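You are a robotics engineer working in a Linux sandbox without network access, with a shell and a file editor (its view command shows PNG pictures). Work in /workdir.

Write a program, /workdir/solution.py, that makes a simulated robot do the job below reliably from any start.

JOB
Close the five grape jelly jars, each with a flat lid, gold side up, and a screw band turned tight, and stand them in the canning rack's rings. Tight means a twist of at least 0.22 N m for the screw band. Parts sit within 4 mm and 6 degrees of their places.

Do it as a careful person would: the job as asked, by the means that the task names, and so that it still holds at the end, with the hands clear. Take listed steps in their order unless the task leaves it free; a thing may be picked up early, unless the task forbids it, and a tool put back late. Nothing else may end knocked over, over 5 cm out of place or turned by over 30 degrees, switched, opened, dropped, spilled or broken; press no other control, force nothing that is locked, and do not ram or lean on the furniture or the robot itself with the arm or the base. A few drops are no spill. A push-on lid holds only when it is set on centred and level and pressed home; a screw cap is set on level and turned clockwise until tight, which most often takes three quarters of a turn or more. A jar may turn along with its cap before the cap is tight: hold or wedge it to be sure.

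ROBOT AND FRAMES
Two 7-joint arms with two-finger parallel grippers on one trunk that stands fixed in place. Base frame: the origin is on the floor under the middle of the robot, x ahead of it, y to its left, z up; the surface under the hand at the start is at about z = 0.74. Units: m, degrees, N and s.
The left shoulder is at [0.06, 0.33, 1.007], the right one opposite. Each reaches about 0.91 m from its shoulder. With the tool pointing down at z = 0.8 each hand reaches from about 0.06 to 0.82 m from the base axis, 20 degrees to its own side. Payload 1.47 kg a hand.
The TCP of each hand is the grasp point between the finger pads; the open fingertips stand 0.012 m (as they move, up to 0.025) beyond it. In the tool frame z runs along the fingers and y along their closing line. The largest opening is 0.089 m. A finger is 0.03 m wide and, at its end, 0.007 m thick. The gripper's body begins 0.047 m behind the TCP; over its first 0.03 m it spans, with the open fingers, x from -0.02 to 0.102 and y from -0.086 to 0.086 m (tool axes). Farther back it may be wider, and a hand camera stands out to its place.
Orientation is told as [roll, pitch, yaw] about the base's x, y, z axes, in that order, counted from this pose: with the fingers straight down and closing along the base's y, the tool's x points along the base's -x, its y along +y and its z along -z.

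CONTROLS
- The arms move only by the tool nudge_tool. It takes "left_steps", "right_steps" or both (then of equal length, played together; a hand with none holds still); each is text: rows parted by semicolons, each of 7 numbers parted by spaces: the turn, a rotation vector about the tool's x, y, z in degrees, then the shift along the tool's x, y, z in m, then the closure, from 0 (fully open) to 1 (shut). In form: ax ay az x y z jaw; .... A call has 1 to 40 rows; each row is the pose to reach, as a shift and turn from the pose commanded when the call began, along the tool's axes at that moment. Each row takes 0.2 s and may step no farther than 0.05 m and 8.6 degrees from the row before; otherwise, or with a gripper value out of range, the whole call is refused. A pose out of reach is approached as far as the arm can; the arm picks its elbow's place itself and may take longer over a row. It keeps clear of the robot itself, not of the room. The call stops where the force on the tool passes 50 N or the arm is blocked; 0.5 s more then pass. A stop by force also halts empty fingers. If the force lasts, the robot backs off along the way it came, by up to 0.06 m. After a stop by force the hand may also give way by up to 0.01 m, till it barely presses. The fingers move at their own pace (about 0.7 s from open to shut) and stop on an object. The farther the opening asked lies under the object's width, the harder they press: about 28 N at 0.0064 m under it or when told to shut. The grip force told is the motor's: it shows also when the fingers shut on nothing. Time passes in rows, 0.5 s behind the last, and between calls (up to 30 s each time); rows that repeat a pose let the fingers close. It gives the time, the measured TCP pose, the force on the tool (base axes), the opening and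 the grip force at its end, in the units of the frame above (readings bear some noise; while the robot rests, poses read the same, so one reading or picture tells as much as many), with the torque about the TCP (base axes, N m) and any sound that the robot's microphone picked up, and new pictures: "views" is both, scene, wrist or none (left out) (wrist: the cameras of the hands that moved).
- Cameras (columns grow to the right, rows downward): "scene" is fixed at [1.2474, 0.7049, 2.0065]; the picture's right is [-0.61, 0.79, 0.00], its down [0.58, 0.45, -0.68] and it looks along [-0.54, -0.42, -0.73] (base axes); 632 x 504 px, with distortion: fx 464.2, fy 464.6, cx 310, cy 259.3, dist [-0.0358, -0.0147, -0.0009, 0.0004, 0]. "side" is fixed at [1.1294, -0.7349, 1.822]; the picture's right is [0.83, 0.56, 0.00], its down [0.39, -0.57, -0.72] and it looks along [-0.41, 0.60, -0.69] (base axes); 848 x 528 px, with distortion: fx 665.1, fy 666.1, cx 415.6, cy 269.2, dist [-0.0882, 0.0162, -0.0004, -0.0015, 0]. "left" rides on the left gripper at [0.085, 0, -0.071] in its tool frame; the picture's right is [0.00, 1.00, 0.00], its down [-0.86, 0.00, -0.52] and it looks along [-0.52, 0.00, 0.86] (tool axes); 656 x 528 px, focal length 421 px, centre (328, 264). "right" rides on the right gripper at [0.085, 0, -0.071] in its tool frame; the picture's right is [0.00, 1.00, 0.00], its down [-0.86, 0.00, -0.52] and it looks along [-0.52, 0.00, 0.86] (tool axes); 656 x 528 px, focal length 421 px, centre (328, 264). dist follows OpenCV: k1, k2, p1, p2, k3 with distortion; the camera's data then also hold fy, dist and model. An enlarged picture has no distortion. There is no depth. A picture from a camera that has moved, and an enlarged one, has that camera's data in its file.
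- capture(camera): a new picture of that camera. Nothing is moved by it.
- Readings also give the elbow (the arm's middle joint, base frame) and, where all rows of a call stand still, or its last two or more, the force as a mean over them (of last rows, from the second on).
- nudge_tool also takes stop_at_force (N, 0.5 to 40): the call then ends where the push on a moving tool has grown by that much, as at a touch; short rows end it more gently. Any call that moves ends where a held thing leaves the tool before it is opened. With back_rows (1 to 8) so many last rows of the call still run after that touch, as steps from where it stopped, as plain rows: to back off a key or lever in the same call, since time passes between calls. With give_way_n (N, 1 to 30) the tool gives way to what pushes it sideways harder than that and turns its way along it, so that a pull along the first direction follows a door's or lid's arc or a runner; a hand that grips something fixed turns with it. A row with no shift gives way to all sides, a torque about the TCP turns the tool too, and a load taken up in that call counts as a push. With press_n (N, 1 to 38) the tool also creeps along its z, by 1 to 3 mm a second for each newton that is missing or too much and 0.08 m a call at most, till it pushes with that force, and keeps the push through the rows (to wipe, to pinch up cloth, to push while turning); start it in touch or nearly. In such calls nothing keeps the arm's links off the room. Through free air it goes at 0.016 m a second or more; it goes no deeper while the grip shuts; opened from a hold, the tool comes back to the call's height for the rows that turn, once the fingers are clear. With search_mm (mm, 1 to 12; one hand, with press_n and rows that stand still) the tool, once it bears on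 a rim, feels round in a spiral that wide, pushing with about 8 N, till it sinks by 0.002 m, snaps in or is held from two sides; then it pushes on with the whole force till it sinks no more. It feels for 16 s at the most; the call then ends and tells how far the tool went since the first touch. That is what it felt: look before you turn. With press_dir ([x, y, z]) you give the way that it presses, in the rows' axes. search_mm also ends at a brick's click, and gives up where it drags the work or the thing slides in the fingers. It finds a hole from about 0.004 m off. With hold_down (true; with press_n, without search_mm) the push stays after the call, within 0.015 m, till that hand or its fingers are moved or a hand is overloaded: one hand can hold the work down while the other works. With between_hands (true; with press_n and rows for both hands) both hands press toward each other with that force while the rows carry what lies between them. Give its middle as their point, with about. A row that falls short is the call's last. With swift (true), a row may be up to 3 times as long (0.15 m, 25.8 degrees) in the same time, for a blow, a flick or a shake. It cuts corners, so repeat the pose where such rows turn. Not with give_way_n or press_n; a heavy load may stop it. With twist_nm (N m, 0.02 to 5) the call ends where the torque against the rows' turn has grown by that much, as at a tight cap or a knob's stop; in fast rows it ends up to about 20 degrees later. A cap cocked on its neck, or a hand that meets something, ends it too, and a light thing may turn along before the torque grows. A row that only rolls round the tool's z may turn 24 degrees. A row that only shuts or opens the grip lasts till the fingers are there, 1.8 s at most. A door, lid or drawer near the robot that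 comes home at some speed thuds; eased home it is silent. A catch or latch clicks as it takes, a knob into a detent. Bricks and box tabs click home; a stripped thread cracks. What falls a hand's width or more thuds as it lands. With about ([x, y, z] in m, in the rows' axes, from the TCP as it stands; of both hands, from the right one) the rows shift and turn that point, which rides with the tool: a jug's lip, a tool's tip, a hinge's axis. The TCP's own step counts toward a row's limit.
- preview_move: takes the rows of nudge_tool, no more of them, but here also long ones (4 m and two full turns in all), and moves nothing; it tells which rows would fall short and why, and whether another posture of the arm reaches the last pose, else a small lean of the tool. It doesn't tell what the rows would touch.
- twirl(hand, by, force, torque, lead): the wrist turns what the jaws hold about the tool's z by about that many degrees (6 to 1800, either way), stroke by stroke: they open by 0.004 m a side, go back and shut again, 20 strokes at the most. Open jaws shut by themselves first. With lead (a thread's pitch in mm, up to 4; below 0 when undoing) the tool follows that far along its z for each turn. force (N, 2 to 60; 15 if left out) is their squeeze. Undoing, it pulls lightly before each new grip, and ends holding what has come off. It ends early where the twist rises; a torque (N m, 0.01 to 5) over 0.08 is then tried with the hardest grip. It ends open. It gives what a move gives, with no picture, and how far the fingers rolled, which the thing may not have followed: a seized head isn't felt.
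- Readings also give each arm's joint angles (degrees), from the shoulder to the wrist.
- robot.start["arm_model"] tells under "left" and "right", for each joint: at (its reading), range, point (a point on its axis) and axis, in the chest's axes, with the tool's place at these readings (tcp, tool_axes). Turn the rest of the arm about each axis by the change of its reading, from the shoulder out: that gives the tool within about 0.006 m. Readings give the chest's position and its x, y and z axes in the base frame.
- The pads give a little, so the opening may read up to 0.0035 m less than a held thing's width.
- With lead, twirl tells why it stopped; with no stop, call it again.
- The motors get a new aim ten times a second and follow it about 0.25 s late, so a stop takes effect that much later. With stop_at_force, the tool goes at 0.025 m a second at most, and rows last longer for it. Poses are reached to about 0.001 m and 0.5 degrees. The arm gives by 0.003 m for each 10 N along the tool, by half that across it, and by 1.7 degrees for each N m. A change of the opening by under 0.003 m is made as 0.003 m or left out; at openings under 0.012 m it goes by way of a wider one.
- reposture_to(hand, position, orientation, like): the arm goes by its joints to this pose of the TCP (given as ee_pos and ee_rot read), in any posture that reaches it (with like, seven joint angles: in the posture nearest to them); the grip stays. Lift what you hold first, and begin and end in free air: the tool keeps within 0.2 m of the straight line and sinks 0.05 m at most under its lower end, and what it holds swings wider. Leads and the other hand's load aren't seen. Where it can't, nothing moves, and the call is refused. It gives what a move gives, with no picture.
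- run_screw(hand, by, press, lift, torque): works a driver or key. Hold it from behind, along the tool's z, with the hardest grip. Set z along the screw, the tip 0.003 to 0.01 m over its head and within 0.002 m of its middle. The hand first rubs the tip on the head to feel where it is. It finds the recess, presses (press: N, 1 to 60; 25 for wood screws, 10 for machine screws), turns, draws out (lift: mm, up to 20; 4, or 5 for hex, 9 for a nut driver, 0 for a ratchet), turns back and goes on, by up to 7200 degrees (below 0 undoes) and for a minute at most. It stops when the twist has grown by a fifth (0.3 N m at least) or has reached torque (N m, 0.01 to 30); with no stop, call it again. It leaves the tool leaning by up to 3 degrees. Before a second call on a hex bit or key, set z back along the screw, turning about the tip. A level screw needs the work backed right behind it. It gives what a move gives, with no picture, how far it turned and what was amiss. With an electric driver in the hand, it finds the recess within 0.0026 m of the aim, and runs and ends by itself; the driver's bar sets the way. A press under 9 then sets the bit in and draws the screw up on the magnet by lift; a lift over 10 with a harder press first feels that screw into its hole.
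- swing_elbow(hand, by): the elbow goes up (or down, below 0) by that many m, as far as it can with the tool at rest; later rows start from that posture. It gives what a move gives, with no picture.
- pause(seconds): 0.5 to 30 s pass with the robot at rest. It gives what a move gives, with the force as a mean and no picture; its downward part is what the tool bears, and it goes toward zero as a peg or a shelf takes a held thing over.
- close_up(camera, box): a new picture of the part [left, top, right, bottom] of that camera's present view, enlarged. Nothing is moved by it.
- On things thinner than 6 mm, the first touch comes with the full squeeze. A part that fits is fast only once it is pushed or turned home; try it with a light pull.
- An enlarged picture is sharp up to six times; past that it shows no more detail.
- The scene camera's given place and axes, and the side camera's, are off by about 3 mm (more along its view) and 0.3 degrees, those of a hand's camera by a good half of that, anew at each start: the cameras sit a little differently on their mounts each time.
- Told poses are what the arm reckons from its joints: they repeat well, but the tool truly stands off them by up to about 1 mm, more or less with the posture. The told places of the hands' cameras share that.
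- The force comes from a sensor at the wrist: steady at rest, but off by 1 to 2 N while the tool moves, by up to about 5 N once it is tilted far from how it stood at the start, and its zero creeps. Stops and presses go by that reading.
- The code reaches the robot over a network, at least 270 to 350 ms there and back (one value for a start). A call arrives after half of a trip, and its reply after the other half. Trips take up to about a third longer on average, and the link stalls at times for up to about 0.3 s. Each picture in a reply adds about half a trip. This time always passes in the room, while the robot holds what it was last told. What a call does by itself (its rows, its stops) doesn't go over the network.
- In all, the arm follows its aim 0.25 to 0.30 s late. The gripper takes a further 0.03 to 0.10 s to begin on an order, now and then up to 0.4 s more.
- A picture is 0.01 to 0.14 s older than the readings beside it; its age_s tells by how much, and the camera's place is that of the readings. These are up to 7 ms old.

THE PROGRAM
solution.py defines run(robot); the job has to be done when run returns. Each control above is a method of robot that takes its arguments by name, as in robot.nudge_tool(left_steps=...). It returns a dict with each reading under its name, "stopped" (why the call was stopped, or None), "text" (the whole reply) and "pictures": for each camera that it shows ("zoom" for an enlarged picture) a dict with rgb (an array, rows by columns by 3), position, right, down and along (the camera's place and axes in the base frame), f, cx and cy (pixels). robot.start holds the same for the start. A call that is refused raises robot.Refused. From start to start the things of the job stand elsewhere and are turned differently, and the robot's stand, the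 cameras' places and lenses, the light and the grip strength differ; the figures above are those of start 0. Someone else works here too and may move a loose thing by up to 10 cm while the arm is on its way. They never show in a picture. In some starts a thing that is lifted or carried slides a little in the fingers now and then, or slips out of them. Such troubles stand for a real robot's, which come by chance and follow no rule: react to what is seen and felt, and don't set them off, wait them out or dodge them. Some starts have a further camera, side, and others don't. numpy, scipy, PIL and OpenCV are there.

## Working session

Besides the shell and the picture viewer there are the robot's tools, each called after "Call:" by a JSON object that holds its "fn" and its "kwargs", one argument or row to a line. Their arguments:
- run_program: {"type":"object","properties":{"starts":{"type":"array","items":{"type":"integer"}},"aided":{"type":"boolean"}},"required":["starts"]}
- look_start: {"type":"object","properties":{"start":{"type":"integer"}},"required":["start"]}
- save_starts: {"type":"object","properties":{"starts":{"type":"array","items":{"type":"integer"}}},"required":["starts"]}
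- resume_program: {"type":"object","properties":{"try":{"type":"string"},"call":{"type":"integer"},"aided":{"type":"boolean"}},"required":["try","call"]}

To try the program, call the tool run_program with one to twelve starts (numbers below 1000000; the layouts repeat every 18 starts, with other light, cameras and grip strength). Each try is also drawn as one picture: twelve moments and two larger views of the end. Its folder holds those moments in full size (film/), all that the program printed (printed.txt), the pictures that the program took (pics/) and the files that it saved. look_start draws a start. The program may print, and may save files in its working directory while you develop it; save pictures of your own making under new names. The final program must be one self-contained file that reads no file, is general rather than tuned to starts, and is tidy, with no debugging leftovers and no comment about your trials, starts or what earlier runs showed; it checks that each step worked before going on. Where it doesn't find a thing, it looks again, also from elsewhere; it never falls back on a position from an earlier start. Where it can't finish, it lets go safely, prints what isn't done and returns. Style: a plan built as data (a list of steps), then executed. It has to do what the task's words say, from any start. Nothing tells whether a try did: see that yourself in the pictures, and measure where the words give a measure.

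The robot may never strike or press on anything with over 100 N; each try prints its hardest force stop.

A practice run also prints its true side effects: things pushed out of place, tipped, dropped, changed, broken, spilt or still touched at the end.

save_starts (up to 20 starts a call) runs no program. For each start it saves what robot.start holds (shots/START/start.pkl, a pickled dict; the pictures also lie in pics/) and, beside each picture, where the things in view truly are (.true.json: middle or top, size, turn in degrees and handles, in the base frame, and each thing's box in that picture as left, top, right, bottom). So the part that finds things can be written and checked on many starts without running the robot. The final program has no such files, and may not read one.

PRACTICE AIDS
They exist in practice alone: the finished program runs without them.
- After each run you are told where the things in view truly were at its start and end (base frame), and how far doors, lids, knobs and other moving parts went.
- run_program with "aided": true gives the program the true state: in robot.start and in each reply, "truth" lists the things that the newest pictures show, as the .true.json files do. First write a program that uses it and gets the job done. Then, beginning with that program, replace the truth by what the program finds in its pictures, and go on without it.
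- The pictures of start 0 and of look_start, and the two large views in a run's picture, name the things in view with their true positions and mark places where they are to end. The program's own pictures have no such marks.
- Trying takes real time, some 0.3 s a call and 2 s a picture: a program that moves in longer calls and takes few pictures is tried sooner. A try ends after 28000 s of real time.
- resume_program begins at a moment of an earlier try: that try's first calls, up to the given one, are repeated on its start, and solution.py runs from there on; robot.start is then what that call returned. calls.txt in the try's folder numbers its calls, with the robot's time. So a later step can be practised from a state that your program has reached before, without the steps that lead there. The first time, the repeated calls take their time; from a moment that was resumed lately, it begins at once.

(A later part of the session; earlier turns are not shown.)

```bash
cd /workdir && cat src/e_job.py
```

```text
# ------------------------------------------------------------------------------- the workbench

JAR_COUNT = 5
LID_SEAT = 0.002
BAND_SEAT = 0.0105
TIGHT_SEAT = 0.004
NO_JAR, JAR_OPEN, LID_ON, LID_CENTRED, BAND_ON, BAND_TIGHT, RACKED = range(7)

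Kind = namedtuple('Kind', 'name shape spot squeeze used_at viewpoints')
PART_VIEWPOINTS = ((0.54, -0.14), (0.56, 0.0), (0.5, -0.28), (0.66, -0.12), (0.46, 0.1))
JAR_VIEWPOINTS = ((0.58, 0.43), (0.52, 0.3), (0.68, 0.52), (0.48, 0.55), (0.5, 0.1))
JARS = Kind('jar', JAR, spot_jars, 0.0, JAR_OPEN, JAR_VIEWPOINTS)
LIDS = Kind('lid', LID, spot_lids, 0.056, LID_ON, PART_VIEWPOINTS)
BANDS = Kind('band', BAND, spot_bands, 0.0, BAND_ON, PART_VIEWPOINTS)


class Bench:
    """What is known about the table, and the ways to look at things on it and to handle them."""

    def __init__(self, robot):
        self.left, self.right = Hand(robot, 'left'), Hand(robot, 'right')
        self.loose = {JARS: [], LIDS: [], BANDS: []}
        self.homes = {}
        self.spurned = []
        self.rack = None
        self.filled = []
        self.place = None
        self.jar = None
        self.stage = NO_JAR

    def jar_tops(self):
        """The tops of the jars in the rack and of the jar at work."""
        tops = [self.rack.ring(index) + CLOSED_JAR.height * UP for index in self.filled]
        return tops + ([self.jar.top + BAND_SEAT * UP] if self.jar else [])

    def posts(self, without=None):
        """All that is known to stand on the table, as rows of x, y, top and radius."""
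        posts = [(*top, 0.034) for top in self.jar_tops()]
        for kind, parts in self.loose.items():
            posts += [(*(part.top + 0.003 * UP), kind.shape.radius + 0.001) for part in parts]
        if without is not None:
            posts = [post for post in posts if apart(post, without) > 0.025]
        if self.rack:
            posts += [(*(self.rack.centre + 0.033 * UP), Rack.RADIUS + 0.001)]
            posts += [(*point, 0.012) for point in self.rack.handles()]
        return np.array(posts).reshape(-1, 4)

    def balls(self, hand):
        """What blocks this hand's view: its fingers, its load and the jars."""
        tops = self.jar_tops() + [jar.top for jar in self.loose[JARS]]
        jars = [(*(top - depth * UP), 0.036) for top in tops for depth in (0.015, 0.045, 0.075)]
        return np.r_[hand.balls(), np.reshape(jars, (-1, 4))]

    # Finding and measuring

    def survey(self, hand, *kinds):
        """Looks down from one place after another until all loose parts of these kinds show."""
        found = {kind: [] for kind in kinds}
        in_the_way = np.reshape([(*top, 0.02) for top in self.jar_tops()], (-1, 4))
        for x, y in kinds[0].viewpoints:
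            view = hand.look_down(x, y, 1.17)
            for kind, parts in found.items():
                for part in kind.spot(view):
                    beyond = part.top + 0.03 * unit(part.top - view.origin)
                    if (in_sight(view, beyond[None], in_the_way)[0]
                            and all(apart(part.top, other.top) > 0.04 for other in parts)):
                        parts.append(part)
            if all(len(parts) + len(self.filled) + (self.stage >= kind.used_at) >= JAR_COUNT
                   for kind, parts in found.items()):
                break
        self.loose.update(found)

    def find_rack(self, hand):
        """Looks down on the rack from close by, and from higher up where it isn't seen there."""
        viewpoints = [(0.56, 0.14, 1.17), (0.6, 0.04, 1.12), (0.62, 0.24, 1.12)]
        if self.rack:
            viewpoints.insert(0, (*(self.rack.centre[:2] - [0.06, 0]), 0.99))
        for viewpoint in viewpoints:
            view = hand.look_down(*viewpoint)
            rack = fit_rack(view, self.rack, self.balls(hand)) if self.rack else None
            if rack is None or rack.score < RACK_SURE:
                rack = spot_rack(view, self.balls(hand))
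            if rack.score > RACK_FOUND:
                self.rack = rack.numbered_like(self.rack) if self.rack else rack
                return
        raise Trouble('the rack is not to be seen')

    def choose_work_place(self):
        """A bare spot in front of the rack where both hands have room."""
        for offset in ((-0.17, 0.0), (-0.2, 0.05), (-0.14, -0.05)):
            view = self.left.look_down(*(self.rack.centre[:2] + offset), 1.08)
            points, room = bare_table(view, self.rack)
            points, room = points[::4, ::4].reshape(-1, 3), room[::4, ::4].ravel()
            posts = self.posts()
            needed = np.where(posts[:, 2] > 0.82, 0.09, 0.05) + posts[:, 3]
            spare = (apart(points[:, None], posts) - needed).min(axis=1)
            fitting = ((room > 0.042) & (spare > -0.012) & (points[:, 0] < self.rack.centre[0])
                       & (apart(points, self.right.shoulder) < 0.69))
            merit = (np.minimum(room, 0.06) + np.minimum(spare, 0.01)
                     - 0.1 * np.abs(points[:, 0] - 0.46) - 0.05 * np.abs(points[:, 1] - 0.12))
            if fitting.any():
                return points[fitting][merit[fitting].argmax()]
        raise Trouble('there is no free place to work at')

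    def see_on_jar(self, hand, shape, seat, lean=17.0):
        """The place of a part that should lie this far over the work jar's rim, or None."""
        return hand.measure(shape, Fit(self.jar.top + seat * UP), lean)

    def note_jar(self, point):
        self.jar = Fit(at_height(point, self.jar.top[2]))

    # Taking and setting down

    def pick(self, hand, kind, near):
        """Takes the loose part of this kind that lies nearest to a point; tells the grasp."""
        parts = self.loose[kind]
        if not parts:
            raise Trouble(f'no {kind.name} is to be seen')
        guess = min(parts, key=lambda part: apart(part.top, near))
        grasp = self.fetch(hand, kind.shape, guess, kind.squeeze)
        parts[:] = [other for other in parts if other is not guess]
        return grasp

    def fetch(self, hand, shape, guess, squeeze=0.0, tilts=GRASP_TILTS):
        """Looks closely at a part, grips it and lifts it a little; tells the grasp."""
        posts = self.posts(without=guess.top)
        grasp = plan_grasp(hand, shape, guess, posts, tilts, self.spurned)
        hand.opening = OPEN
        hand.travel(Pose(guess.top + 0.06 * UP, grasp.pose.axes))
        part = hand.measure(shape, guess)
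        if part is None:
            self.spurned.append(grasp.heading)
            raise Trouble('a part is not where it was seen')
        if angle_between(part.axis, UP) < 3:
            part = part._replace(axis=UP)
        grasp = plan_grasp(hand, shape, part, posts, tilts, self.spurned)
        self.spurned.append(grasp.heading)
        hand.take(shape, part, grasp.pose, squeeze)
        self.homes[shape] = part
        return grasp

    def set_down(self, hand, part, heading):
        """Sets the load down so, with the hand in reach, clear of things and near a heading."""
        outline, posts = hand.outline(), self.posts(without=part.top)
        options = []
        for turn in range(-90, 91, 10):
            pose = hand.placing(part.top, hand.bearing(part.top) + turn, part.axis)
            if hand.reaches(pose):
                gap = clearance(pose.position + outline[:48] @ pose.axes.T, posts)
                swerve = abs(hand.bearing(part.top) + turn - heading) + abs(turn)
                options.append((0.003 * swerve - 100 * min(gap, 0.02), pose))
        if not options:
            raise Trouble(f'the {hand.name} hand cannot reach the place')
        pose = min(options, key=lambda option: option[0])[1]
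        hand.carry(shifted(pose, 0.015 * UP), posts)
        if hand.lower(pose, past=0.01) is None:
            raise Trouble('a part did not come to rest')
        hand.let_go()
        hand.rise(0.08)

    def line_up(self, hand, under, seat):
        """Measures the load and the work jar's top from one pose; the pose that stacks them."""
        heading = hand.bearing(self.jar.top) + 45
        guess = Fit(self.jar.top + seat * UP)
        axes = hand.placing(guess.top, heading).axes
        hand.carry(Pose(guess.top - axes @ PAST_THE_LOAD, axes), self.posts())
        hand.measure_load()
        below = fit_part(hand.zoom(guess.top, 0.09), under, guess, lean=0)
        if below.score < under.least_score:
            raise Trouble('the jar is not to be seen as it was left')
        self.note_jar(below.top)
        return hand.placing(at_height(below.top, guess.top[2] + hand.load.shape.height), heading)


# --------------------------------------------------------------------------------------- job

THREAD_LEAD = 0.006
TIGHT_TWIST = 0.45
LEAST_TWIST = 0.3
HOLD_HEADING = 12.0
STROKE = 104.0


class Job(Bench):
    """The steps of the job. Each ends with a check, and raises Trouble where that fails."""

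    def get_ready(self):
        """Turns both hands so that their cameras look at the table from its far side."""
        for hand in (self.left, self.right):
            hand.fly(Pose(np.array([0.45, 0.4 * hand.side, 1.08]), tool_axes(0.0, 10)))

    def find_parts(self):
        self.survey(self.right, LIDS, BANDS)
        self.right.park()
        if not self.loose[BANDS]:
            raise Trouble('no band is to be seen')

    def find_jars_and_rack(self):
        self.survey(self.left, JARS)
        self.find_rack(self.left)
        self.left.park()

    def calibrate(self, hand):
        """Measures how a hand's camera sits, by looking at one band from several sides."""
        if not self.loose[BANDS]:
            self.find_parts()
        shoulders = np.array([self.left.shoulder, self.right.shoulder])
        band = min(self.loose[BANDS], key=lambda part: apart(part.top, shoulders).max())
        sightings = []
        for turn, tilt, distance in ((-90, 10, 0.11), (-90, -10, 0.13), (0, 0, 0.1), (0, 25, 0.1),
                                     (90, -10, 0.13), (90, 10, 0.11)):
            axes = tool_axes(hand.bearing(band.top) + turn, tilt)
            hand.travel(Pose(band.top - distance * axes[:, 2], axes))
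            view = hand.zoom(band.top, 0.1)
            fit = fit_part(view, BAND, band)
            if fit.score > BAND.least_score:
                sightings.append((view, fit))
                band = fit
        hand.park()
        if len(sightings) < 5:
            raise Trouble('the band did not show from all sides')
        mount, misfit = solve_mount(sightings)
        if misfit > 0.0015:
            raise Trouble('the views of the band do not agree')
        hand.mount = mount

    def bring_jar(self):
        """Stands the next open jar at the work place."""
        hand = self.left
        self.survey(hand, JARS)
        if self.place is None or all(apart(jar.top, self.place) > 0.1 for jar in self.loose[JARS]):
            self.place = self.choose_work_place()
        grasp = self.pick(hand, JARS, self.place)
        rim = Fit(self.place + JAR.height * UP)
        self.set_down(hand, rim, grasp.heading)
        jar = hand.measure(JAR, rim)
        if jar is None or abs(jar.top[2] - rim.top[2]) > 0.006:
            raise Trouble('the jar does not stand at the work place')
        self.jar = Fit(at_height(jar.top, rim.top[2]))
        hand.park()

    def lay_lid(self):
        """Lays a lid on the work jar, from just over its rim."""
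        hand = self.right
        self.survey(hand, LIDS, BANDS)
        self.pick(hand, LIDS, self.jar.top)
        pose = self.line_up(hand, JAR, 0.0)
        hand.move(shifted(pose, 0.015 * UP), step=0.015)
        hand.settle(shifted(pose, 0.008 * UP))
        hand.lower(pose, past=-0.003)
        hand.let_go()
        hand.rise(0.06)
        lid = self.see_on_jar(hand, LID, LID_SEAT)
        if lid is None or apart(lid.top, self.jar.top) > 0.008:
            raise Trouble('the lid does not lie on the jar')

    def centre_lid(self):
        """Brings the lid flush with the neck, by closing the fingers on both from two sides."""
        hand = self.right
        for turn in (-45, 45):
            axes = tool_axes(hand.bearing(self.jar.top) + turn)
            pose = Pose(self.jar.top + (TIP - 0.006) * UP, axes)
            hand.opening = 0.082
            hand.travel(shifted(pose, 0.02 * UP))
            if hand.feel_toward(pose, force=6):
                raise Trouble('the fingers came down on the jar')
            hand.grip(LIDS.squeeze)
            if not hand.clamps(LID):
                raise Trouble('the fingers did not close on the lid')
            hand.let_go()
        hand.rise(0.05)
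        lid = self.see_on_jar(hand, LID, LID_SEAT)
        if lid is None or apart(lid.top, self.jar.top) > 0.005:
            raise Trouble('the lid does not lie on the jar')
        self.note_jar(lid.top)

    def set_band(self):
        """Sets a band level on the work jar's neck."""
        hand = self.right
        if not self.loose[BANDS]:
            self.survey(hand, LIDS, BANDS)
        self.pick(hand, BANDS, self.jar.top)
        depth = BAND.height + LID_SEAT - BAND_SEAT
        for _ in range(4):
            pose = self.line_up(hand, LID, LID_SEAT)
            hand.move(shifted(pose, 0.015 * UP), step=0.015)
            hand.settle(shifted(pose, 0.004 * UP))
            height = hand.lower(shifted(pose, -depth * UP), past=0.002, force=5)
            if height is None or height < 0.004:
                break
            hand.move(shifted(hand.pose, 0.02 * UP), step=0.005)
        else:
            raise Trouble('the band does not go over the lid')
        hand.let_go()
        hand.rise(0.06)
        band = self.see_on_jar(hand, CLOSED_JAR, BAND_SEAT)
        if band is None or not self.seated(band):
            raise Trouble('the band does not sit on the neck')
        self.note_jar(band.top)

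    def seated(self, band):
        return band.top[2] < self.jar.top[2] + BAND_SEAT + 0.004 and angle_between(band.axis, UP) < 4

    def tighten_band(self):
        """Screws the band tight with the left hand while the right hand holds the jar."""
        hand = self.left
        self.hold_jar()
        hand.opening = 2 * BAND.radius + 0.011
        hand.travel(Pose(self.jar.top + 0.07 * UP, tool_axes(HOLD_HEADING)))
        band = self.see_on_jar(hand, CLOSED_JAR, 0.008)
        if band is None:
            raise Trouble('the band is not to be seen on the jar')
        twist = self.screw_down(hand, band)
        hand.rise(0.06)
        tight = self.see_on_jar(hand, CLOSED_JAR, TIGHT_SEAT)
        hand.park()
        self.release_jar()
        if twist < LEAST_TWIST:
            raise Trouble('the band did not come tight')
        if tight is None or tight.top[2] > self.jar.top[2] + TIGHT_SEAT + 0.004:
            raise Trouble('the band is tight but not down on the jar')

    def hold_jar(self):
        """Takes hold of the work jar from the side, low enough to leave the band free."""
        hand = self.right
        axes = tool_axes(HOLD_HEADING, 83)
        pose = Pose(self.jar.top - 0.041 * UP - 0.008 * axes[:, 2], axes)
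        before = shifted(pose, -0.08 * axes[:, 2])
        hand.opening = OPEN
        hand.fly(Pose(np.array([0.45, -0.1, 1.0]), tool_axes(20.0)))
        hand.reposture(shifted(before, [0, -0.08, 0.17]), SIDE_POSTURE)
        hand.move(before, step=0.03)
        guess = Fit(self.jar.top + BAND_SEAT * UP)
        band = fit_part(hand.zoom(guess.top, 0.1), CLOSED_JAR, guess, lean=7)
        if band.score < 0.42 or apart(band.top, guess.top) > 0.006:
            raise Trouble('the jar is not to be seen as it was left')
        if hand.feel_toward(pose, force=8):
            raise Trouble('the fingers met something on their way round the jar')
        hand.grip(0.0)
        if not hand.clamps(JAR):
            raise Trouble('the fingers did not close on the jar')

    def screw_down(self, hand, band):
        """Turns the band stroke by stroke until it is tight; tells the twist that was reached."""
        start = Pose(band.top + 0.003 * UP, tool_axes(HOLD_HEADING + STROKE / 2))
        hand.move(shifted(start, 0.03 * UP), step=0.02)
        if hand.feel_toward(start, force=6):
            raise Trouble('the fingers came down on the band')
        turned = twist = 0.0
        while twist < 0.2 and turned < 900:
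            hand.move(shifted(start, -min(turned / 360, 1.2) * THREAD_LEAD * UP))
            rest = hand.reading('torque')[2]
            hand.grip(0.0)
            if not hand.clamps(BAND):
                raise Trouble('the fingers did not close on the band')
            stopped = hand.roll(STROKE, 6.5, THREAD_LEAD, twist_nm=0.25)
            stroke = turn_between(start, hand.pose)
            turned += max(stroke, 30)
            twist = hand.reading('torque')[2] - rest
            for _ in range(8 if stopped or twist > 0.15 else 0):
                if twist >= TIGHT_TWIST:
                    break
                hand.roll(1.9, 1.0, 0.0)
                twist = max(twist, hand.reading('torque')[2] - rest)
            hand.let_go()
            if twist < 0.2:
                hand.roll(-stroke, 22.0, 0.0)
        return twist

    def release_jar(self):
        """Lets go of the work jar and takes the holding hand back up."""
        hand = self.right
        hand.grip(OPEN)
        if hand.pose.position[2] < 0.9:
            back = shifted(hand.pose, -0.08 * hand.pose.axes[:, 2])
            hand.move(back, step=0.02)
            hand.move(shifted(back, [0, -0.08, 0.17]))
        hand.reposture(Pose(np.array([0.43, -0.3, 1.02]), tool_axes(10.0)), TOP_POSTURE)

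    def rack_jar(self):
        """Stands the closed jar in the free ring that is farthest from the work place."""
        hand = self.left
        self.find_rack(hand)
        free = [index for index in range(JAR_COUNT) if index not in self.filled]
        index = max(free, key=lambda k: apart(self.rack.ring(k), self.place))
        top = self.rack.ring(index) + CLOSED_JAR.height * UP
        aim = plan_grasp(hand, CLOSED_JAR, Fit(top), self.posts(without=self.jar.top))
        self.fetch(hand, CLOSED_JAR, Fit(self.jar.top + TIGHT_SEAT * UP), tilts=[aim.tilt])
        over = hand.placing(top + (Rack.RING_HEIGHT + 0.012) * UP, aim.heading)
        hand.carry(over, self.posts(without=self.jar.top))
        for offset in ((0, 0, 0), *(0.0025 * toward(np.arange(0, 360, 90.0)))):
            rack = fit_rack(hand.look(), self.rack, self.balls(hand))
            if rack.score > RACK_SURE:
                self.rack = rack
            hand.measure_load()
            top = self.rack.ring(index) + CLOSED_JAR.height * UP
            pose = hand.placing(top + offset, aim.heading)
            hand.settle(shifted(pose, (Rack.RING_HEIGHT + 0.004) * UP))
            height = hand.lower(pose, past=0.008)
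            if height is not None and height < 0.008:
                break
            hand.move(shifted(pose, (Rack.RING_HEIGHT + 0.012) * UP), step=0.005)
        else:
            raise Trouble('the jar does not go down into its ring')
        hand.let_go()
        hand.rise(0.06)
        jar = hand.measure(CLOSED_JAR, Fit(top))
        if jar is None or self.ring_of(jar) != index:
            raise Trouble('the jar does not stand in its ring')
        self.filled.append(index)
        self.jar = None

    def ring_of(self, jar):
        """The ring in which a closed jar stands, or None."""
        for index in range(JAR_COUNT):
            miss = jar.top - self.rack.ring(index) - CLOSED_JAR.height * UP
            if np.linalg.norm(miss) < 0.007 and angle_between(jar.axis, UP) < 3:
                return index
        return None

    def check_rack(self):
        """Makes sure from above that five closed jars stand in the circle of the rings."""
        for offset in ((-0.085, 0.0), (-0.13, 0.04), (-0.05, -0.04)):
            view = self.left.look_down(*(self.rack.centre[:2] + offset), 1.12)
            tops = np.reshape([jar.top for jar in spot_covered_jars(view)], (-1, 3))
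            if len(tops) == JAR_COUNT and np.ptp(apart(tops, tops.mean(axis=0))) < 0.01:
                return
        raise Trouble('not all jars show in the rack')

    def clear_hands(self):
        """Puts back what a hand still holds, and takes both hands up and aside."""
        for hand in (self.left, self.right):
            if hand.load:
                self.put_back(hand)
            hand.let_go()
            if hand.sideways:
                self.release_jar()
            hand.park()

    # After a setback

    def put_back(self, hand):
        """Takes a load back to where it lay, or failing that sets it down where the hand is."""
        try:
            home = self.homes[hand.load.shape]
            self.set_down(hand, home, hand.bearing(home.top))
        except Trouble:
            if hand.load:
                hand.feel_toward(Pose(at_height(hand.pose.position, TABLE_Z), hand.pose.axes), 3)

    def recover(self):
        """Frees the hands, and finds out anew where things are and how far the work jar is."""
        self.clear_hands()
        self.loose[LIDS], self.loose[BANDS] = [], []
        if self.jar is None:
            return
        self.find_rack(self.left)
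        shape, part = self.find_work_jar(self.left)
        self.left.park()
        if shape is CLOSED_JAR and self.stage == BAND_TIGHT:
            self.jar = Fit(part.top - TIGHT_SEAT * part.axis, part.axis)
            if self.ring_of(part) is not None:
                self.filled.append(self.ring_of(part))
                self.jar, self.stage = None, NO_JAR
        elif shape is CLOSED_JAR:
            self.note_jar(part.top)
            self.stage = BAND_ON
            if not self.seated(part) or apart(part.top, self.place) > 0.015:
                self.take_band_off(part)
        elif shape is LIDDED_JAR:
            self.stage = LID_ON
            if apart(part.top, self.place) > 0.015:
                self.return_jar(part)
        else:
            self.jar, self.stage = None, NO_JAR

    def find_work_jar(self, hand):
        """What the top of the work jar looks like now, and its place; for an open one, nothing."""
        found = self.recognise(hand, self.jar.top)
        if found:
            return found
        racked = [self.rack.ring(index) for index in self.filled]
        for offset in ((-0.05, 0.0), (0.08, 0.03), (-0.02, -0.12), (-0.02, 0.14)):
            view = hand.look_down(*(self.place[:2] + offset), 1.17)
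            for jar in spot_covered_jars(view):
                if all(apart(jar.top, ring) > 0.02 for ring in racked):
                    found = found or self.recognise(hand, jar.top - BAND_SEAT / 2 * UP)
            if found:
                return found
        if self.stage == BAND_TIGHT:
            raise Trouble('the closed jar is not to be seen standing')
        return JAR, None

    def recognise(self, hand, rim):
        """The shape and the place of the top of a jar with its rim about there, or None."""
        hand.opening = OPEN
        hand.travel(Pose(rim + 0.075 * UP, tool_axes(hand.bearing(rim), 10)))
        view = hand.zoom(rim, 0.11)
        for shape, seat in ((CLOSED_JAR, BAND_SEAT), (LIDDED_JAR, LID_SEAT), (JAR, 0.0)):
            fit = fit_part(view, shape, Fit(rim + seat * UP), lean=30)
            if fit.score > shape.least_score + 0.03:
                return shape, fit
        return None

    def take_band_off(self, band):
        """Lays the loose band of the work jar back where it came from."""
        home = self.homes[BAND]
        self.fetch(self.right, BAND, band)
        self.homes[BAND] = home
        self.right.rise(0.01)
        self.put_back(self.right)
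        self.stage = LID_ON
        self.recover()

    def return_jar(self, lid):
        """Brings the work jar with its lid back to the work place."""
        self.jar = Fit(lid.top)
        grasp = self.fetch(self.left, LIDDED_JAR, lid)
        self.jar = Fit(self.place + JAR.height * UP)
        self.set_down(self.left, Fit(self.place + LIDDED_JAR.height * UP), grasp.heading)
        self.recover()


# -------------------------------------------------------------------------------------- plan

TRIES = 6

Step = namedtuple('Step', 'title action jar stage', defaults=(None, None))


def make_plan(job):
    """The steps in their order; those on a jar name the stage that they bring it to."""
    plan = [Step('get ready', job.get_ready),
            Step('find the lids and bands', job.find_parts),
            Step('find the jars and the rack', job.find_jars_and_rack),
            Step('calibrate the right camera', lambda: job.calibrate(job.right)),
            Step('calibrate the left camera', lambda: job.calibrate(job.left))]
    for jar in range(1, JAR_COUNT + 1):
        plan += [Step(f'bring jar {jar} to the work place', job.bring_jar, jar, JAR_OPEN),
                 Step(f'lay a lid on jar {jar}', job.lay_lid, jar, LID_ON),
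                 Step(f'centre the lid of jar {jar}', job.centre_lid, jar, LID_CENTRED),
                 Step(f'set a band on jar {jar}', job.set_band, jar, BAND_ON),
                 Step(f'tighten the band of jar {jar}', job.tighten_band, jar, BAND_TIGHT),
                 Step(f'stand jar {jar} in the rack', job.rack_jar, jar, RACKED)]
    return plan + [Step('check the rack', job.check_rack),
                   Step('take the hands clear', job.clear_hands)]


def run(robot):
    job = Job(robot)
    plan = make_plan(job)
    finished, setbacks, upset = set(), Counter(), False

    def still_to_do():
        reached = (len(job.filled) + 1, job.stage)
        return [step for step in plan
                if ((step.jar, step.stage) > reached if step.jar else step.title not in finished)]

    while (steps := still_to_do()) and setbacks[steps[0].title] < TRIES:
        step = steps[0]
        try:
            if upset:
                job.recover()
                upset = False
                continue
            step.action()
            finished.add(step.title)
            job.stage = (step.stage or NO_JAR) % RACKED
            job.spurned = []
        except (Trouble, robot.Refused) as trouble:
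            print(f'Setback at "{step.title}": {trouble}')
            setbacks[step.title] += 1
            upset = True
    if steps:
        try:
            job.clear_hands()
        except (Trouble, robot.Refused) as trouble:
            print(f'The hands could not be taken clear: {trouble}')
        print('Not done:', '; '.join(step.title for step in steps))
    else:
        print('All five jars are closed tight and stand in the rack.')
```

```bash
cd /workdir && cat dev.py lg.sh rp.py mont.py exp_head.py; ls runs; nproc; free -g
```

```text
# ======== development logging (not part of the final program) ========
import time as _time, pickle as _pickle, traceback as _tb
np.set_printoptions(legacy='1.25', suppress=True, linewidth=220)
_S = {'truth': {}, 'n': 0, 'log': open('log.txt', 'w'), 'last': None, 'clock': 0}
def _log(*a): print(*a, file=_S['log'], flush=True)
class _Proxy:
    def __init__(s, r): s._r = r; s.start = r.start; s.Refused = r.Refused; s._note(r.start)
    def _note(s, rep):
        if rep.get('truth'):
            _S['last'] = rep['truth']
    def __getattr__(s, name):
        f = getattr(s._r, name)
        def call(**kw):
            _S['n'] += 1
            t0 = _time.time()
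            try: rep = f(**kw); _S['tc'] = _S.get('tc', 0) + _time.time() - t0
            except s._r.Refused as e:
                _log(_S['n'], name, 'REFUSED', e); raise
            s._note(rep)
            h = kw.get('hand') or ('left' if 'left_steps' in kw else 'right' if 'right_steps' in kw else None)
            if h and h + '_ee_pos' in rep:
                ex = {k: v for k, v in rep.items() if 'joints allow' not in k and not k.startswith(('left_', 'right_', 'chest')) and k not in ('text', 'pictures', 'truth', 'clock') and v is not None}
                opt = {k: v for k, v in kw.items() if k in ('stop_at_force', 'twist_nm', 'press_n')}
                _S['clock'] = rep['clock']
                _log(_S['n'], name[:5], h[0], len(kw.get(h + '_steps', '').split(';')), opt or '', 't', rep['clock'], *[str(rep.get(h + '_' + k)).replace(' ', '') for k in ('ee_pos', 'ee_rot', 'wrist_force')], 'tz', rep[h + '_torque'][2], 'w', rep[h + '_width'], rep[h + '_grip_force'], str([round(a) for a in rep[h + '_joint angles']]).replace(' ', ''), 'r%.0f' % (_time.time() - t0), {k[-12:]: str(v)[:110] for k, v in ex.items()} or '')
            return rep
        return call
_fit_part, _fit_rack, _solve_mount, _run, _make_plan = fit_part, fit_rack, solve_mount, run, make_plan
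def _near(name, p):
    T = [t for t in (_S['last'] or []) if name in t['name']]
    return min(T, key=lambda t: np.linalg.norm(np.array(t['centre']) - p)) if T else None
def fit_part(view, shape, guess, lean=17.0):
    f = _fit_part(view, shape, guess, lean)
    name = 'jar' if shape is JAR else 'lid' if shape in (LID, LIDDED_JAR) else 'band'
    h = {'jar': .048, 'lid': .002, 'band': .0085}[name]; c = f.top - h * f.axis; t = _near(name, c)
    _log('   fit' if lean else '   lvl', _S['n'], name, f.top.round(4), 'tilt', angle_between(f.axis, UP).round(1), 'score', round(float(f.score), 2), 'moved', ((f.top - guess.top) * 1e3).round(1), *(('ERR', ((c - t['centre']) * 1e3).round(1), t['tilt']) if t else ()))
    im = view.rgb.astype(np.uint8).copy(); T = swing(UP, f.axis); P, _ = shape.outline((view.origin - f.top) @ T)
    for p in view.project(f.top + P @ T.T): cv2.circle(im, tuple(int(v) for v in np.rint(np.clip(p, -999, 1999) * 16)), 20, (255, 0, 0), -1, cv2.LINE_AA, 4)
    cv2.putText(im, '%d %s %.2f' % (_S['n'], name, f.score), (5, 50), 0, 1, (0, 255, 255), 2)
    cv2.imwrite('fit_%04d.jpg' % _S['n'], im[..., ::-1])
    return f
def fit_rack(view, guess, balls, evidence=None):
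    r = _fit_rack(view, guess, balls, evidence)
    if evidence is None:
        t = _near('rack', r.centre)
        _log('   rack', _S['n'], r.centre.round(4), round(float(r.heading), 1), 'score', round(float(r.score), 2), 'moved', ((r.centre - guess.centre) * 1e3).round(1), *(('ERR', ((r.centre - at_height(t['centre'], .74)) * 1e3).round(1), round(float((r.heading - t['yaw'] + 90) % 360 - 180), 1)) if t else ()))
        im = view.rgb.astype(np.uint8).copy(); P = r.wires()[0]
        for p in view.project(P[in_sight(view, P, balls)]): cv2.circle(im, tuple(int(v) for v in np.rint(p * 16)), 14, (255, 0, 0), -1, cv2.LINE_AA, 4)
        cv2.putText(im, '%d rack %.2f' % (_S['n'], r.score), (5, 30), 0, 1, (0, 0, 255), 2)
        cv2.imwrite('fit_%04d.jpg' % _S['n'], im[..., ::-1])
    return r
def solve_mount(s):
    m, e = _solve_mount(s); _log('   mount', (m[:3] * 1e3).round(1), np.degrees(m[3:]).round(2), 'misfit', round(e * 1e3, 2)); return m, e
_Trouble_init = Trouble.__init__
def _tinit(s, *a): _log('!!!! TROUBLE', _S['n'], *a); _Trouble_init(s, *a)
Trouble.__init__ = _tinit
_survey = Bench.survey
def _sv(s, hand, *k):
    _survey(s, hand, *k); _log('   survey', _S['n'], *[(x.name, [tuple((p.top[:2] * 1e3).round().astype(int)) for p in s.loose[x]]) for x in k])
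Bench.survey = _sv
_rec = Job.recover
def _rc(s):
    _log('== RECOVER call', _S['n'], 'stage', s.stage); _rec(s); _log('   recovered stage', s.stage, s.jar)
Job.recover = _rc
def make_plan(job):
    def wrap(st):
        def act():
            _log('==', st.title, 'call', _S['n'], 'real', round(_time.time() - _S['t0']), 'in calls', round(_S.get('tc', 0))); return st.action()
        return st._replace(action=act)
    return [wrap(s) for s in _make_plan(job)]
def run(robot):
    _S['t0'] = _time.time(); r = _Proxy(robot)
    try: _run(r)
    except Exception: _log(_tb.format_exc()); print(_tb.format_exc()[-600:])
    rep = r.capture(camera='scene')
    for t in rep.get('truth') or []: _log('END', t['name'], t['centre'], t['yaw'], t['tilt'])
    print('calls', _S['n'], 'clock', _S['clock'], 'real', round(_time.time() - _S['t0']))
#!/bin/bash
# lg.sh rundir from_pattern [maxlines]
d=$(ls -d runs/$1* | head -1)
sed -n "/$2/,\$p" $d/log.txt | grep -v "^END" | cut -c1-${4:-230} | head -${3:-80}
import json,glob,re,time,sys
exec(''.join(open(f'/workdir/src/{n}.py').read() for n in ('a_head','b_vision','c_find')))
from PIL import Image
np.set_printoptions(suppress=True,linewidth=200)
class Run:
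    def __init__(s,pre):
        s.d=d=glob.glob(f'/workdir/runs/{pre}*')[0]
        calls=[int(l.split()[0]) for l in open(d+'/calls.txt') if 'capture' in l or 'close_up' in l]
        pics=sorted([p for p in glob.glob(d+'/pics/*.png') if '/000_' not in p],key=lambda p:int(p.split('/')[-1].split('_')[0]))
        s.pic=dict(zip(calls,pics)); s.log=open(d+'/log.txt').read().split('\n')
        s.fits=[]; s.mount={'l':np.zeros(6),'r':np.zeros(6)}; s.hand={}; s.mounts={}; h='r'
        num=lambda t:np.array([float(x) for x in t.split()])
        for l in s.log:
            m=re.match(r'(\d+) \w+ ([lr]) ',l)
            if m:
                h=m[2]
                for k in range(1,4): s.hand[int(m[1])+k]=h; s.mounts[int(m[1])+k]=s.mount[h]
            m=re.match(r' +mount \[(.*?)\] \[(.*?)\]',l)
            if m: s.mount[h]=np.r_[num(m[1])/1e3,np.radians(num(m[2]))]
            m=re.match(r' +(fit|lvl) (\d+) (\w+) \[(.*?)\] tilt (\S+) score (\S+) moved \[(.*?)\](?: ERR \[(.*?)\] (\S+))?',l)
            if m: s.fits.append(dict(kind=m[1],n=int(m[2]),name=m[3],top=num(m[4]),tilt=float(m[5]),score=float(m[6]),guess=num(m[4])-num(m[7])/1e3,err=num(m[8]) if m[8] else None))
    def view(s,n):
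        p=s.pic[n]; j=json.load(open(p[:-4]+'.json')); j['rgb']=np.array(Image.open(p).convert('RGB'))
        return View(j,s.mounts[n])
def draw(view,shape,f,text=''):
    im=view.rgb.astype(np.uint8).copy(); T=swing(UP,f.axis); P,_=shape.outline((view.origin-f.top)@T)
    for p in view.project(f.top+P@T.T): cv2.circle(im,tuple(int(v) for v in np.rint(np.clip(p,-999,1999)*16)),20,(255,0,0),-1,cv2.LINE_AA,4)
    cv2.putText(im,text,(5,60),0,1,(0,255,255),2); return im
import sys
from PIL import Image, ImageDraw
def mont(files,out,cols=3,w=656,h=528):
    rows=(len(files)+cols-1)//cols
    W=Image.new('RGB',(cols*w,rows*h))
    for j,f in enumerate(files):
        im=Image.open(f).convert('RGB'); im.thumbnail((w,h))
        ImageDraw.Draw(im).text((3,3),'/'.join(f.split('/')[-3:]),fill=(255,255,0))
        W.paste(im,(w*(j%cols),h*(j//cols)))
    W.save(out)
if __name__=='__main__':
    cols=int(sys.argv[2]); w=int(sys.argv[3])
    mont(sys.argv[4:],sys.argv[1],cols,w,int(w*528/656))

np.set_printoptions(legacy='1.25', suppress=True, linewidth=220, precision=4)
class _R:
    def __init__(s, r):
        s._r = r; s.Refused = r.Refused; s.start = dict(r.start); pics = {}
        for n in ('left', 'right'): pics[n] = r.capture(camera=n)['pictures'][n]
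        s.start['pictures'] = pics; s.start.setdefault('chest position', [0, 0, 1.007])
    def __getattr__(s, n): return getattr(s._r, n)
def truth(robot, cam, near, r=0.06):
    return [(t['name'][-4:], t['centre'], t['tilt']) for t in robot.capture(camera=cam)['truth'] if apart(t['centre'], near) < r]
002_start6
003_start0
004_start0
005_start0
006_start0
007_start0
008_start0
009_start0
010_start1
010_start13
010_start17
010_start4
010_start6
010_start9
011_start0
012_start0
013_start0
014_start0
015_start0
016_start0
017_start0
018_start13
018_start6
018_start8
018_start9
2
               total        used        free      shared  buff/cache   available
Mem:               3           0           3           0           0           3
Swap:              0           0           0
```

```bash
cd /workdir; grep -n "TROUBLE\|^==" runs/018_start13/log.txt | head -60
```

```text
1:== get ready call 0 real 0 in calls 0
4:== find the lids and bands call 2 real 6 in calls 6
8:== find the jars and the rack call 5 real 11 in calls 11
13:== calibrate the right camera call 10 real 25 in calls 20
29:== calibrate the left camera call 24 real 65 in calls 52
45:== bring jar 1 to the work place call 38 real 109 in calls 89
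62:== lay a lid on jar 1 call 55 real 152 in calls 130
70:!!!! TROUBLE 62 the fingers did not close on the part
71:== RECOVER call 62 stage 1
86:== bring jar 1 to the work place call 73 real 206 in calls 181
106:== lay a lid on jar 1 call 96 real 267 in calls 240
115:!!!! TROUBLE 104 the fingers did not close on the part
116:== RECOVER call 104 stage 1
131:== bring jar 1 to the work place call 115 real 333 in calls 302
151:== lay a lid on jar 1 call 138 real 409 in calls 376
160:!!!! TROUBLE 146 the fingers did not close on the part
161:== RECOVER call 146 stage 1
176:== bring jar 1 to the work place call 157 real 507 in calls 470
196:== lay a lid on jar 1 call 180 real 574 in calls 536
206:!!!! TROUBLE 189 something slipped out of the right hand
207:== RECOVER call 189 stage 1
222:== bring jar 1 to the work place call 200 real 644 in calls 602
242:== lay a lid on jar 1 call 223 real 705 in calls 662
253:!!!! TROUBLE 233 something slipped out of the right hand
254:== RECOVER call 233 stage 1
269:== bring jar 1 to the work place call 244 real 779 in calls 731
289:== lay a lid on jar 1 call 267 real 837 in calls 788
298:!!!! TROUBLE 276 the fingers came down on something
```

```bash
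cd /workdir && for d in runs/017_start0 runs/018_start6 runs/018_start8 runs/018_start9 runs/018_start13; do echo $d; grep -o "w 0.0[56][0-9]* [0-9.]*" $d/log.txt | awk '$3>0.5{k=sprintf("%.3f",$2); n[k]++; s[k]+=$3; if(!(k in mn)||$3<mn[k])mn[k]=$3; if($3>mx[k])mx[k]=$3} END{for(k in n) print "  ",k,n[k],mn[k],s[k]/n[k],mx[k]}' | sort; done; cat runs/018_start13/printed.txt | cut -c1-400
```

```text
runs/017_start0
   0.059 36 17.4 18.0861 18.8
   0.060 10 16.2 16.66 17.1
   0.061 1 28.0 28 28.0
   0.062 11 27.8 28.0091 28.3
   0.063 13 27.4 27.7154 28.1
   0.065 120 26.5 27.6808 28.7
   0.066 20 27.0 27.735 28.6
runs/018_start6
   0.059 34 16.2 17.9588 18.9
   0.060 12 16.7 17.2333 18.2
   0.061 9 27.5 27.7778 28.4
   0.062 15 27.5 27.9933 28.5
   0.063 1 28.0 28 28.0
   0.064 7 27.3 27.7 28.4
   0.065 109 25.4 27.611 28.3
   0.066 11 27.0 27.5364 28.0
runs/018_start8
   0.059 50 17.0 17.766 18.8
   0.062 16 25.6 25.875 26.1
   0.063 9 25.7 26.0222 26.4
   0.064 10 25.4 25.72 26.2
   0.065 98 24.6 25.7439 26.5
   0.066 13 25.4 25.7692 26.2
runs/018_start9
   0.059 51 16.3 17.6471 18.6
   0.061 7 27.6 27.9714 28.4
   0.062 17 26.9 27.8882 28.3
   0.063 1 28.1 28.1 28.1
   0.064 11 27.6 27.9636 28.6
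   0.065 94 26.3 27.633 28.6
   0.066 16 27.3 27.7188 28.2
runs/018_start13
   0.059 5 5.0 5.78 6.4
   0.060 3 5.7 6.06667 6.7
   0.062 24 21.4 21.85 22.4
Setback at "lay a lid on jar 1": the fingers did not close on the part
Setback at "lay a lid on jar 1": the fingers did not close on the part
Setback at "lay a lid on jar 1": the fingers did not close on the part
Setback at "lay a lid on jar 1": something slipped out of the right hand
Setback at "lay a lid on jar 1": something slipped out of the right hand
Setback at "lay a lid on jar 1": the fingers came down on something
Not done: lay a lid on jar 1; centre the lid of jar 1; set a band on jar 1; tighten the band of jar 1; stand jar 1 in the rack; bring jar 2 to the work place; lay a lid on jar 2; centre the lid of jar 2; set a band on jar 2; tighten the band of jar 2; stand jar 2 in the rack; bring jar 3 to the work place; lay a lid on jar 3; centre the lid of jar 3; set a band on jar 3; tighten the band of jar 3;
calls 282 clock 582.5 real 894
```

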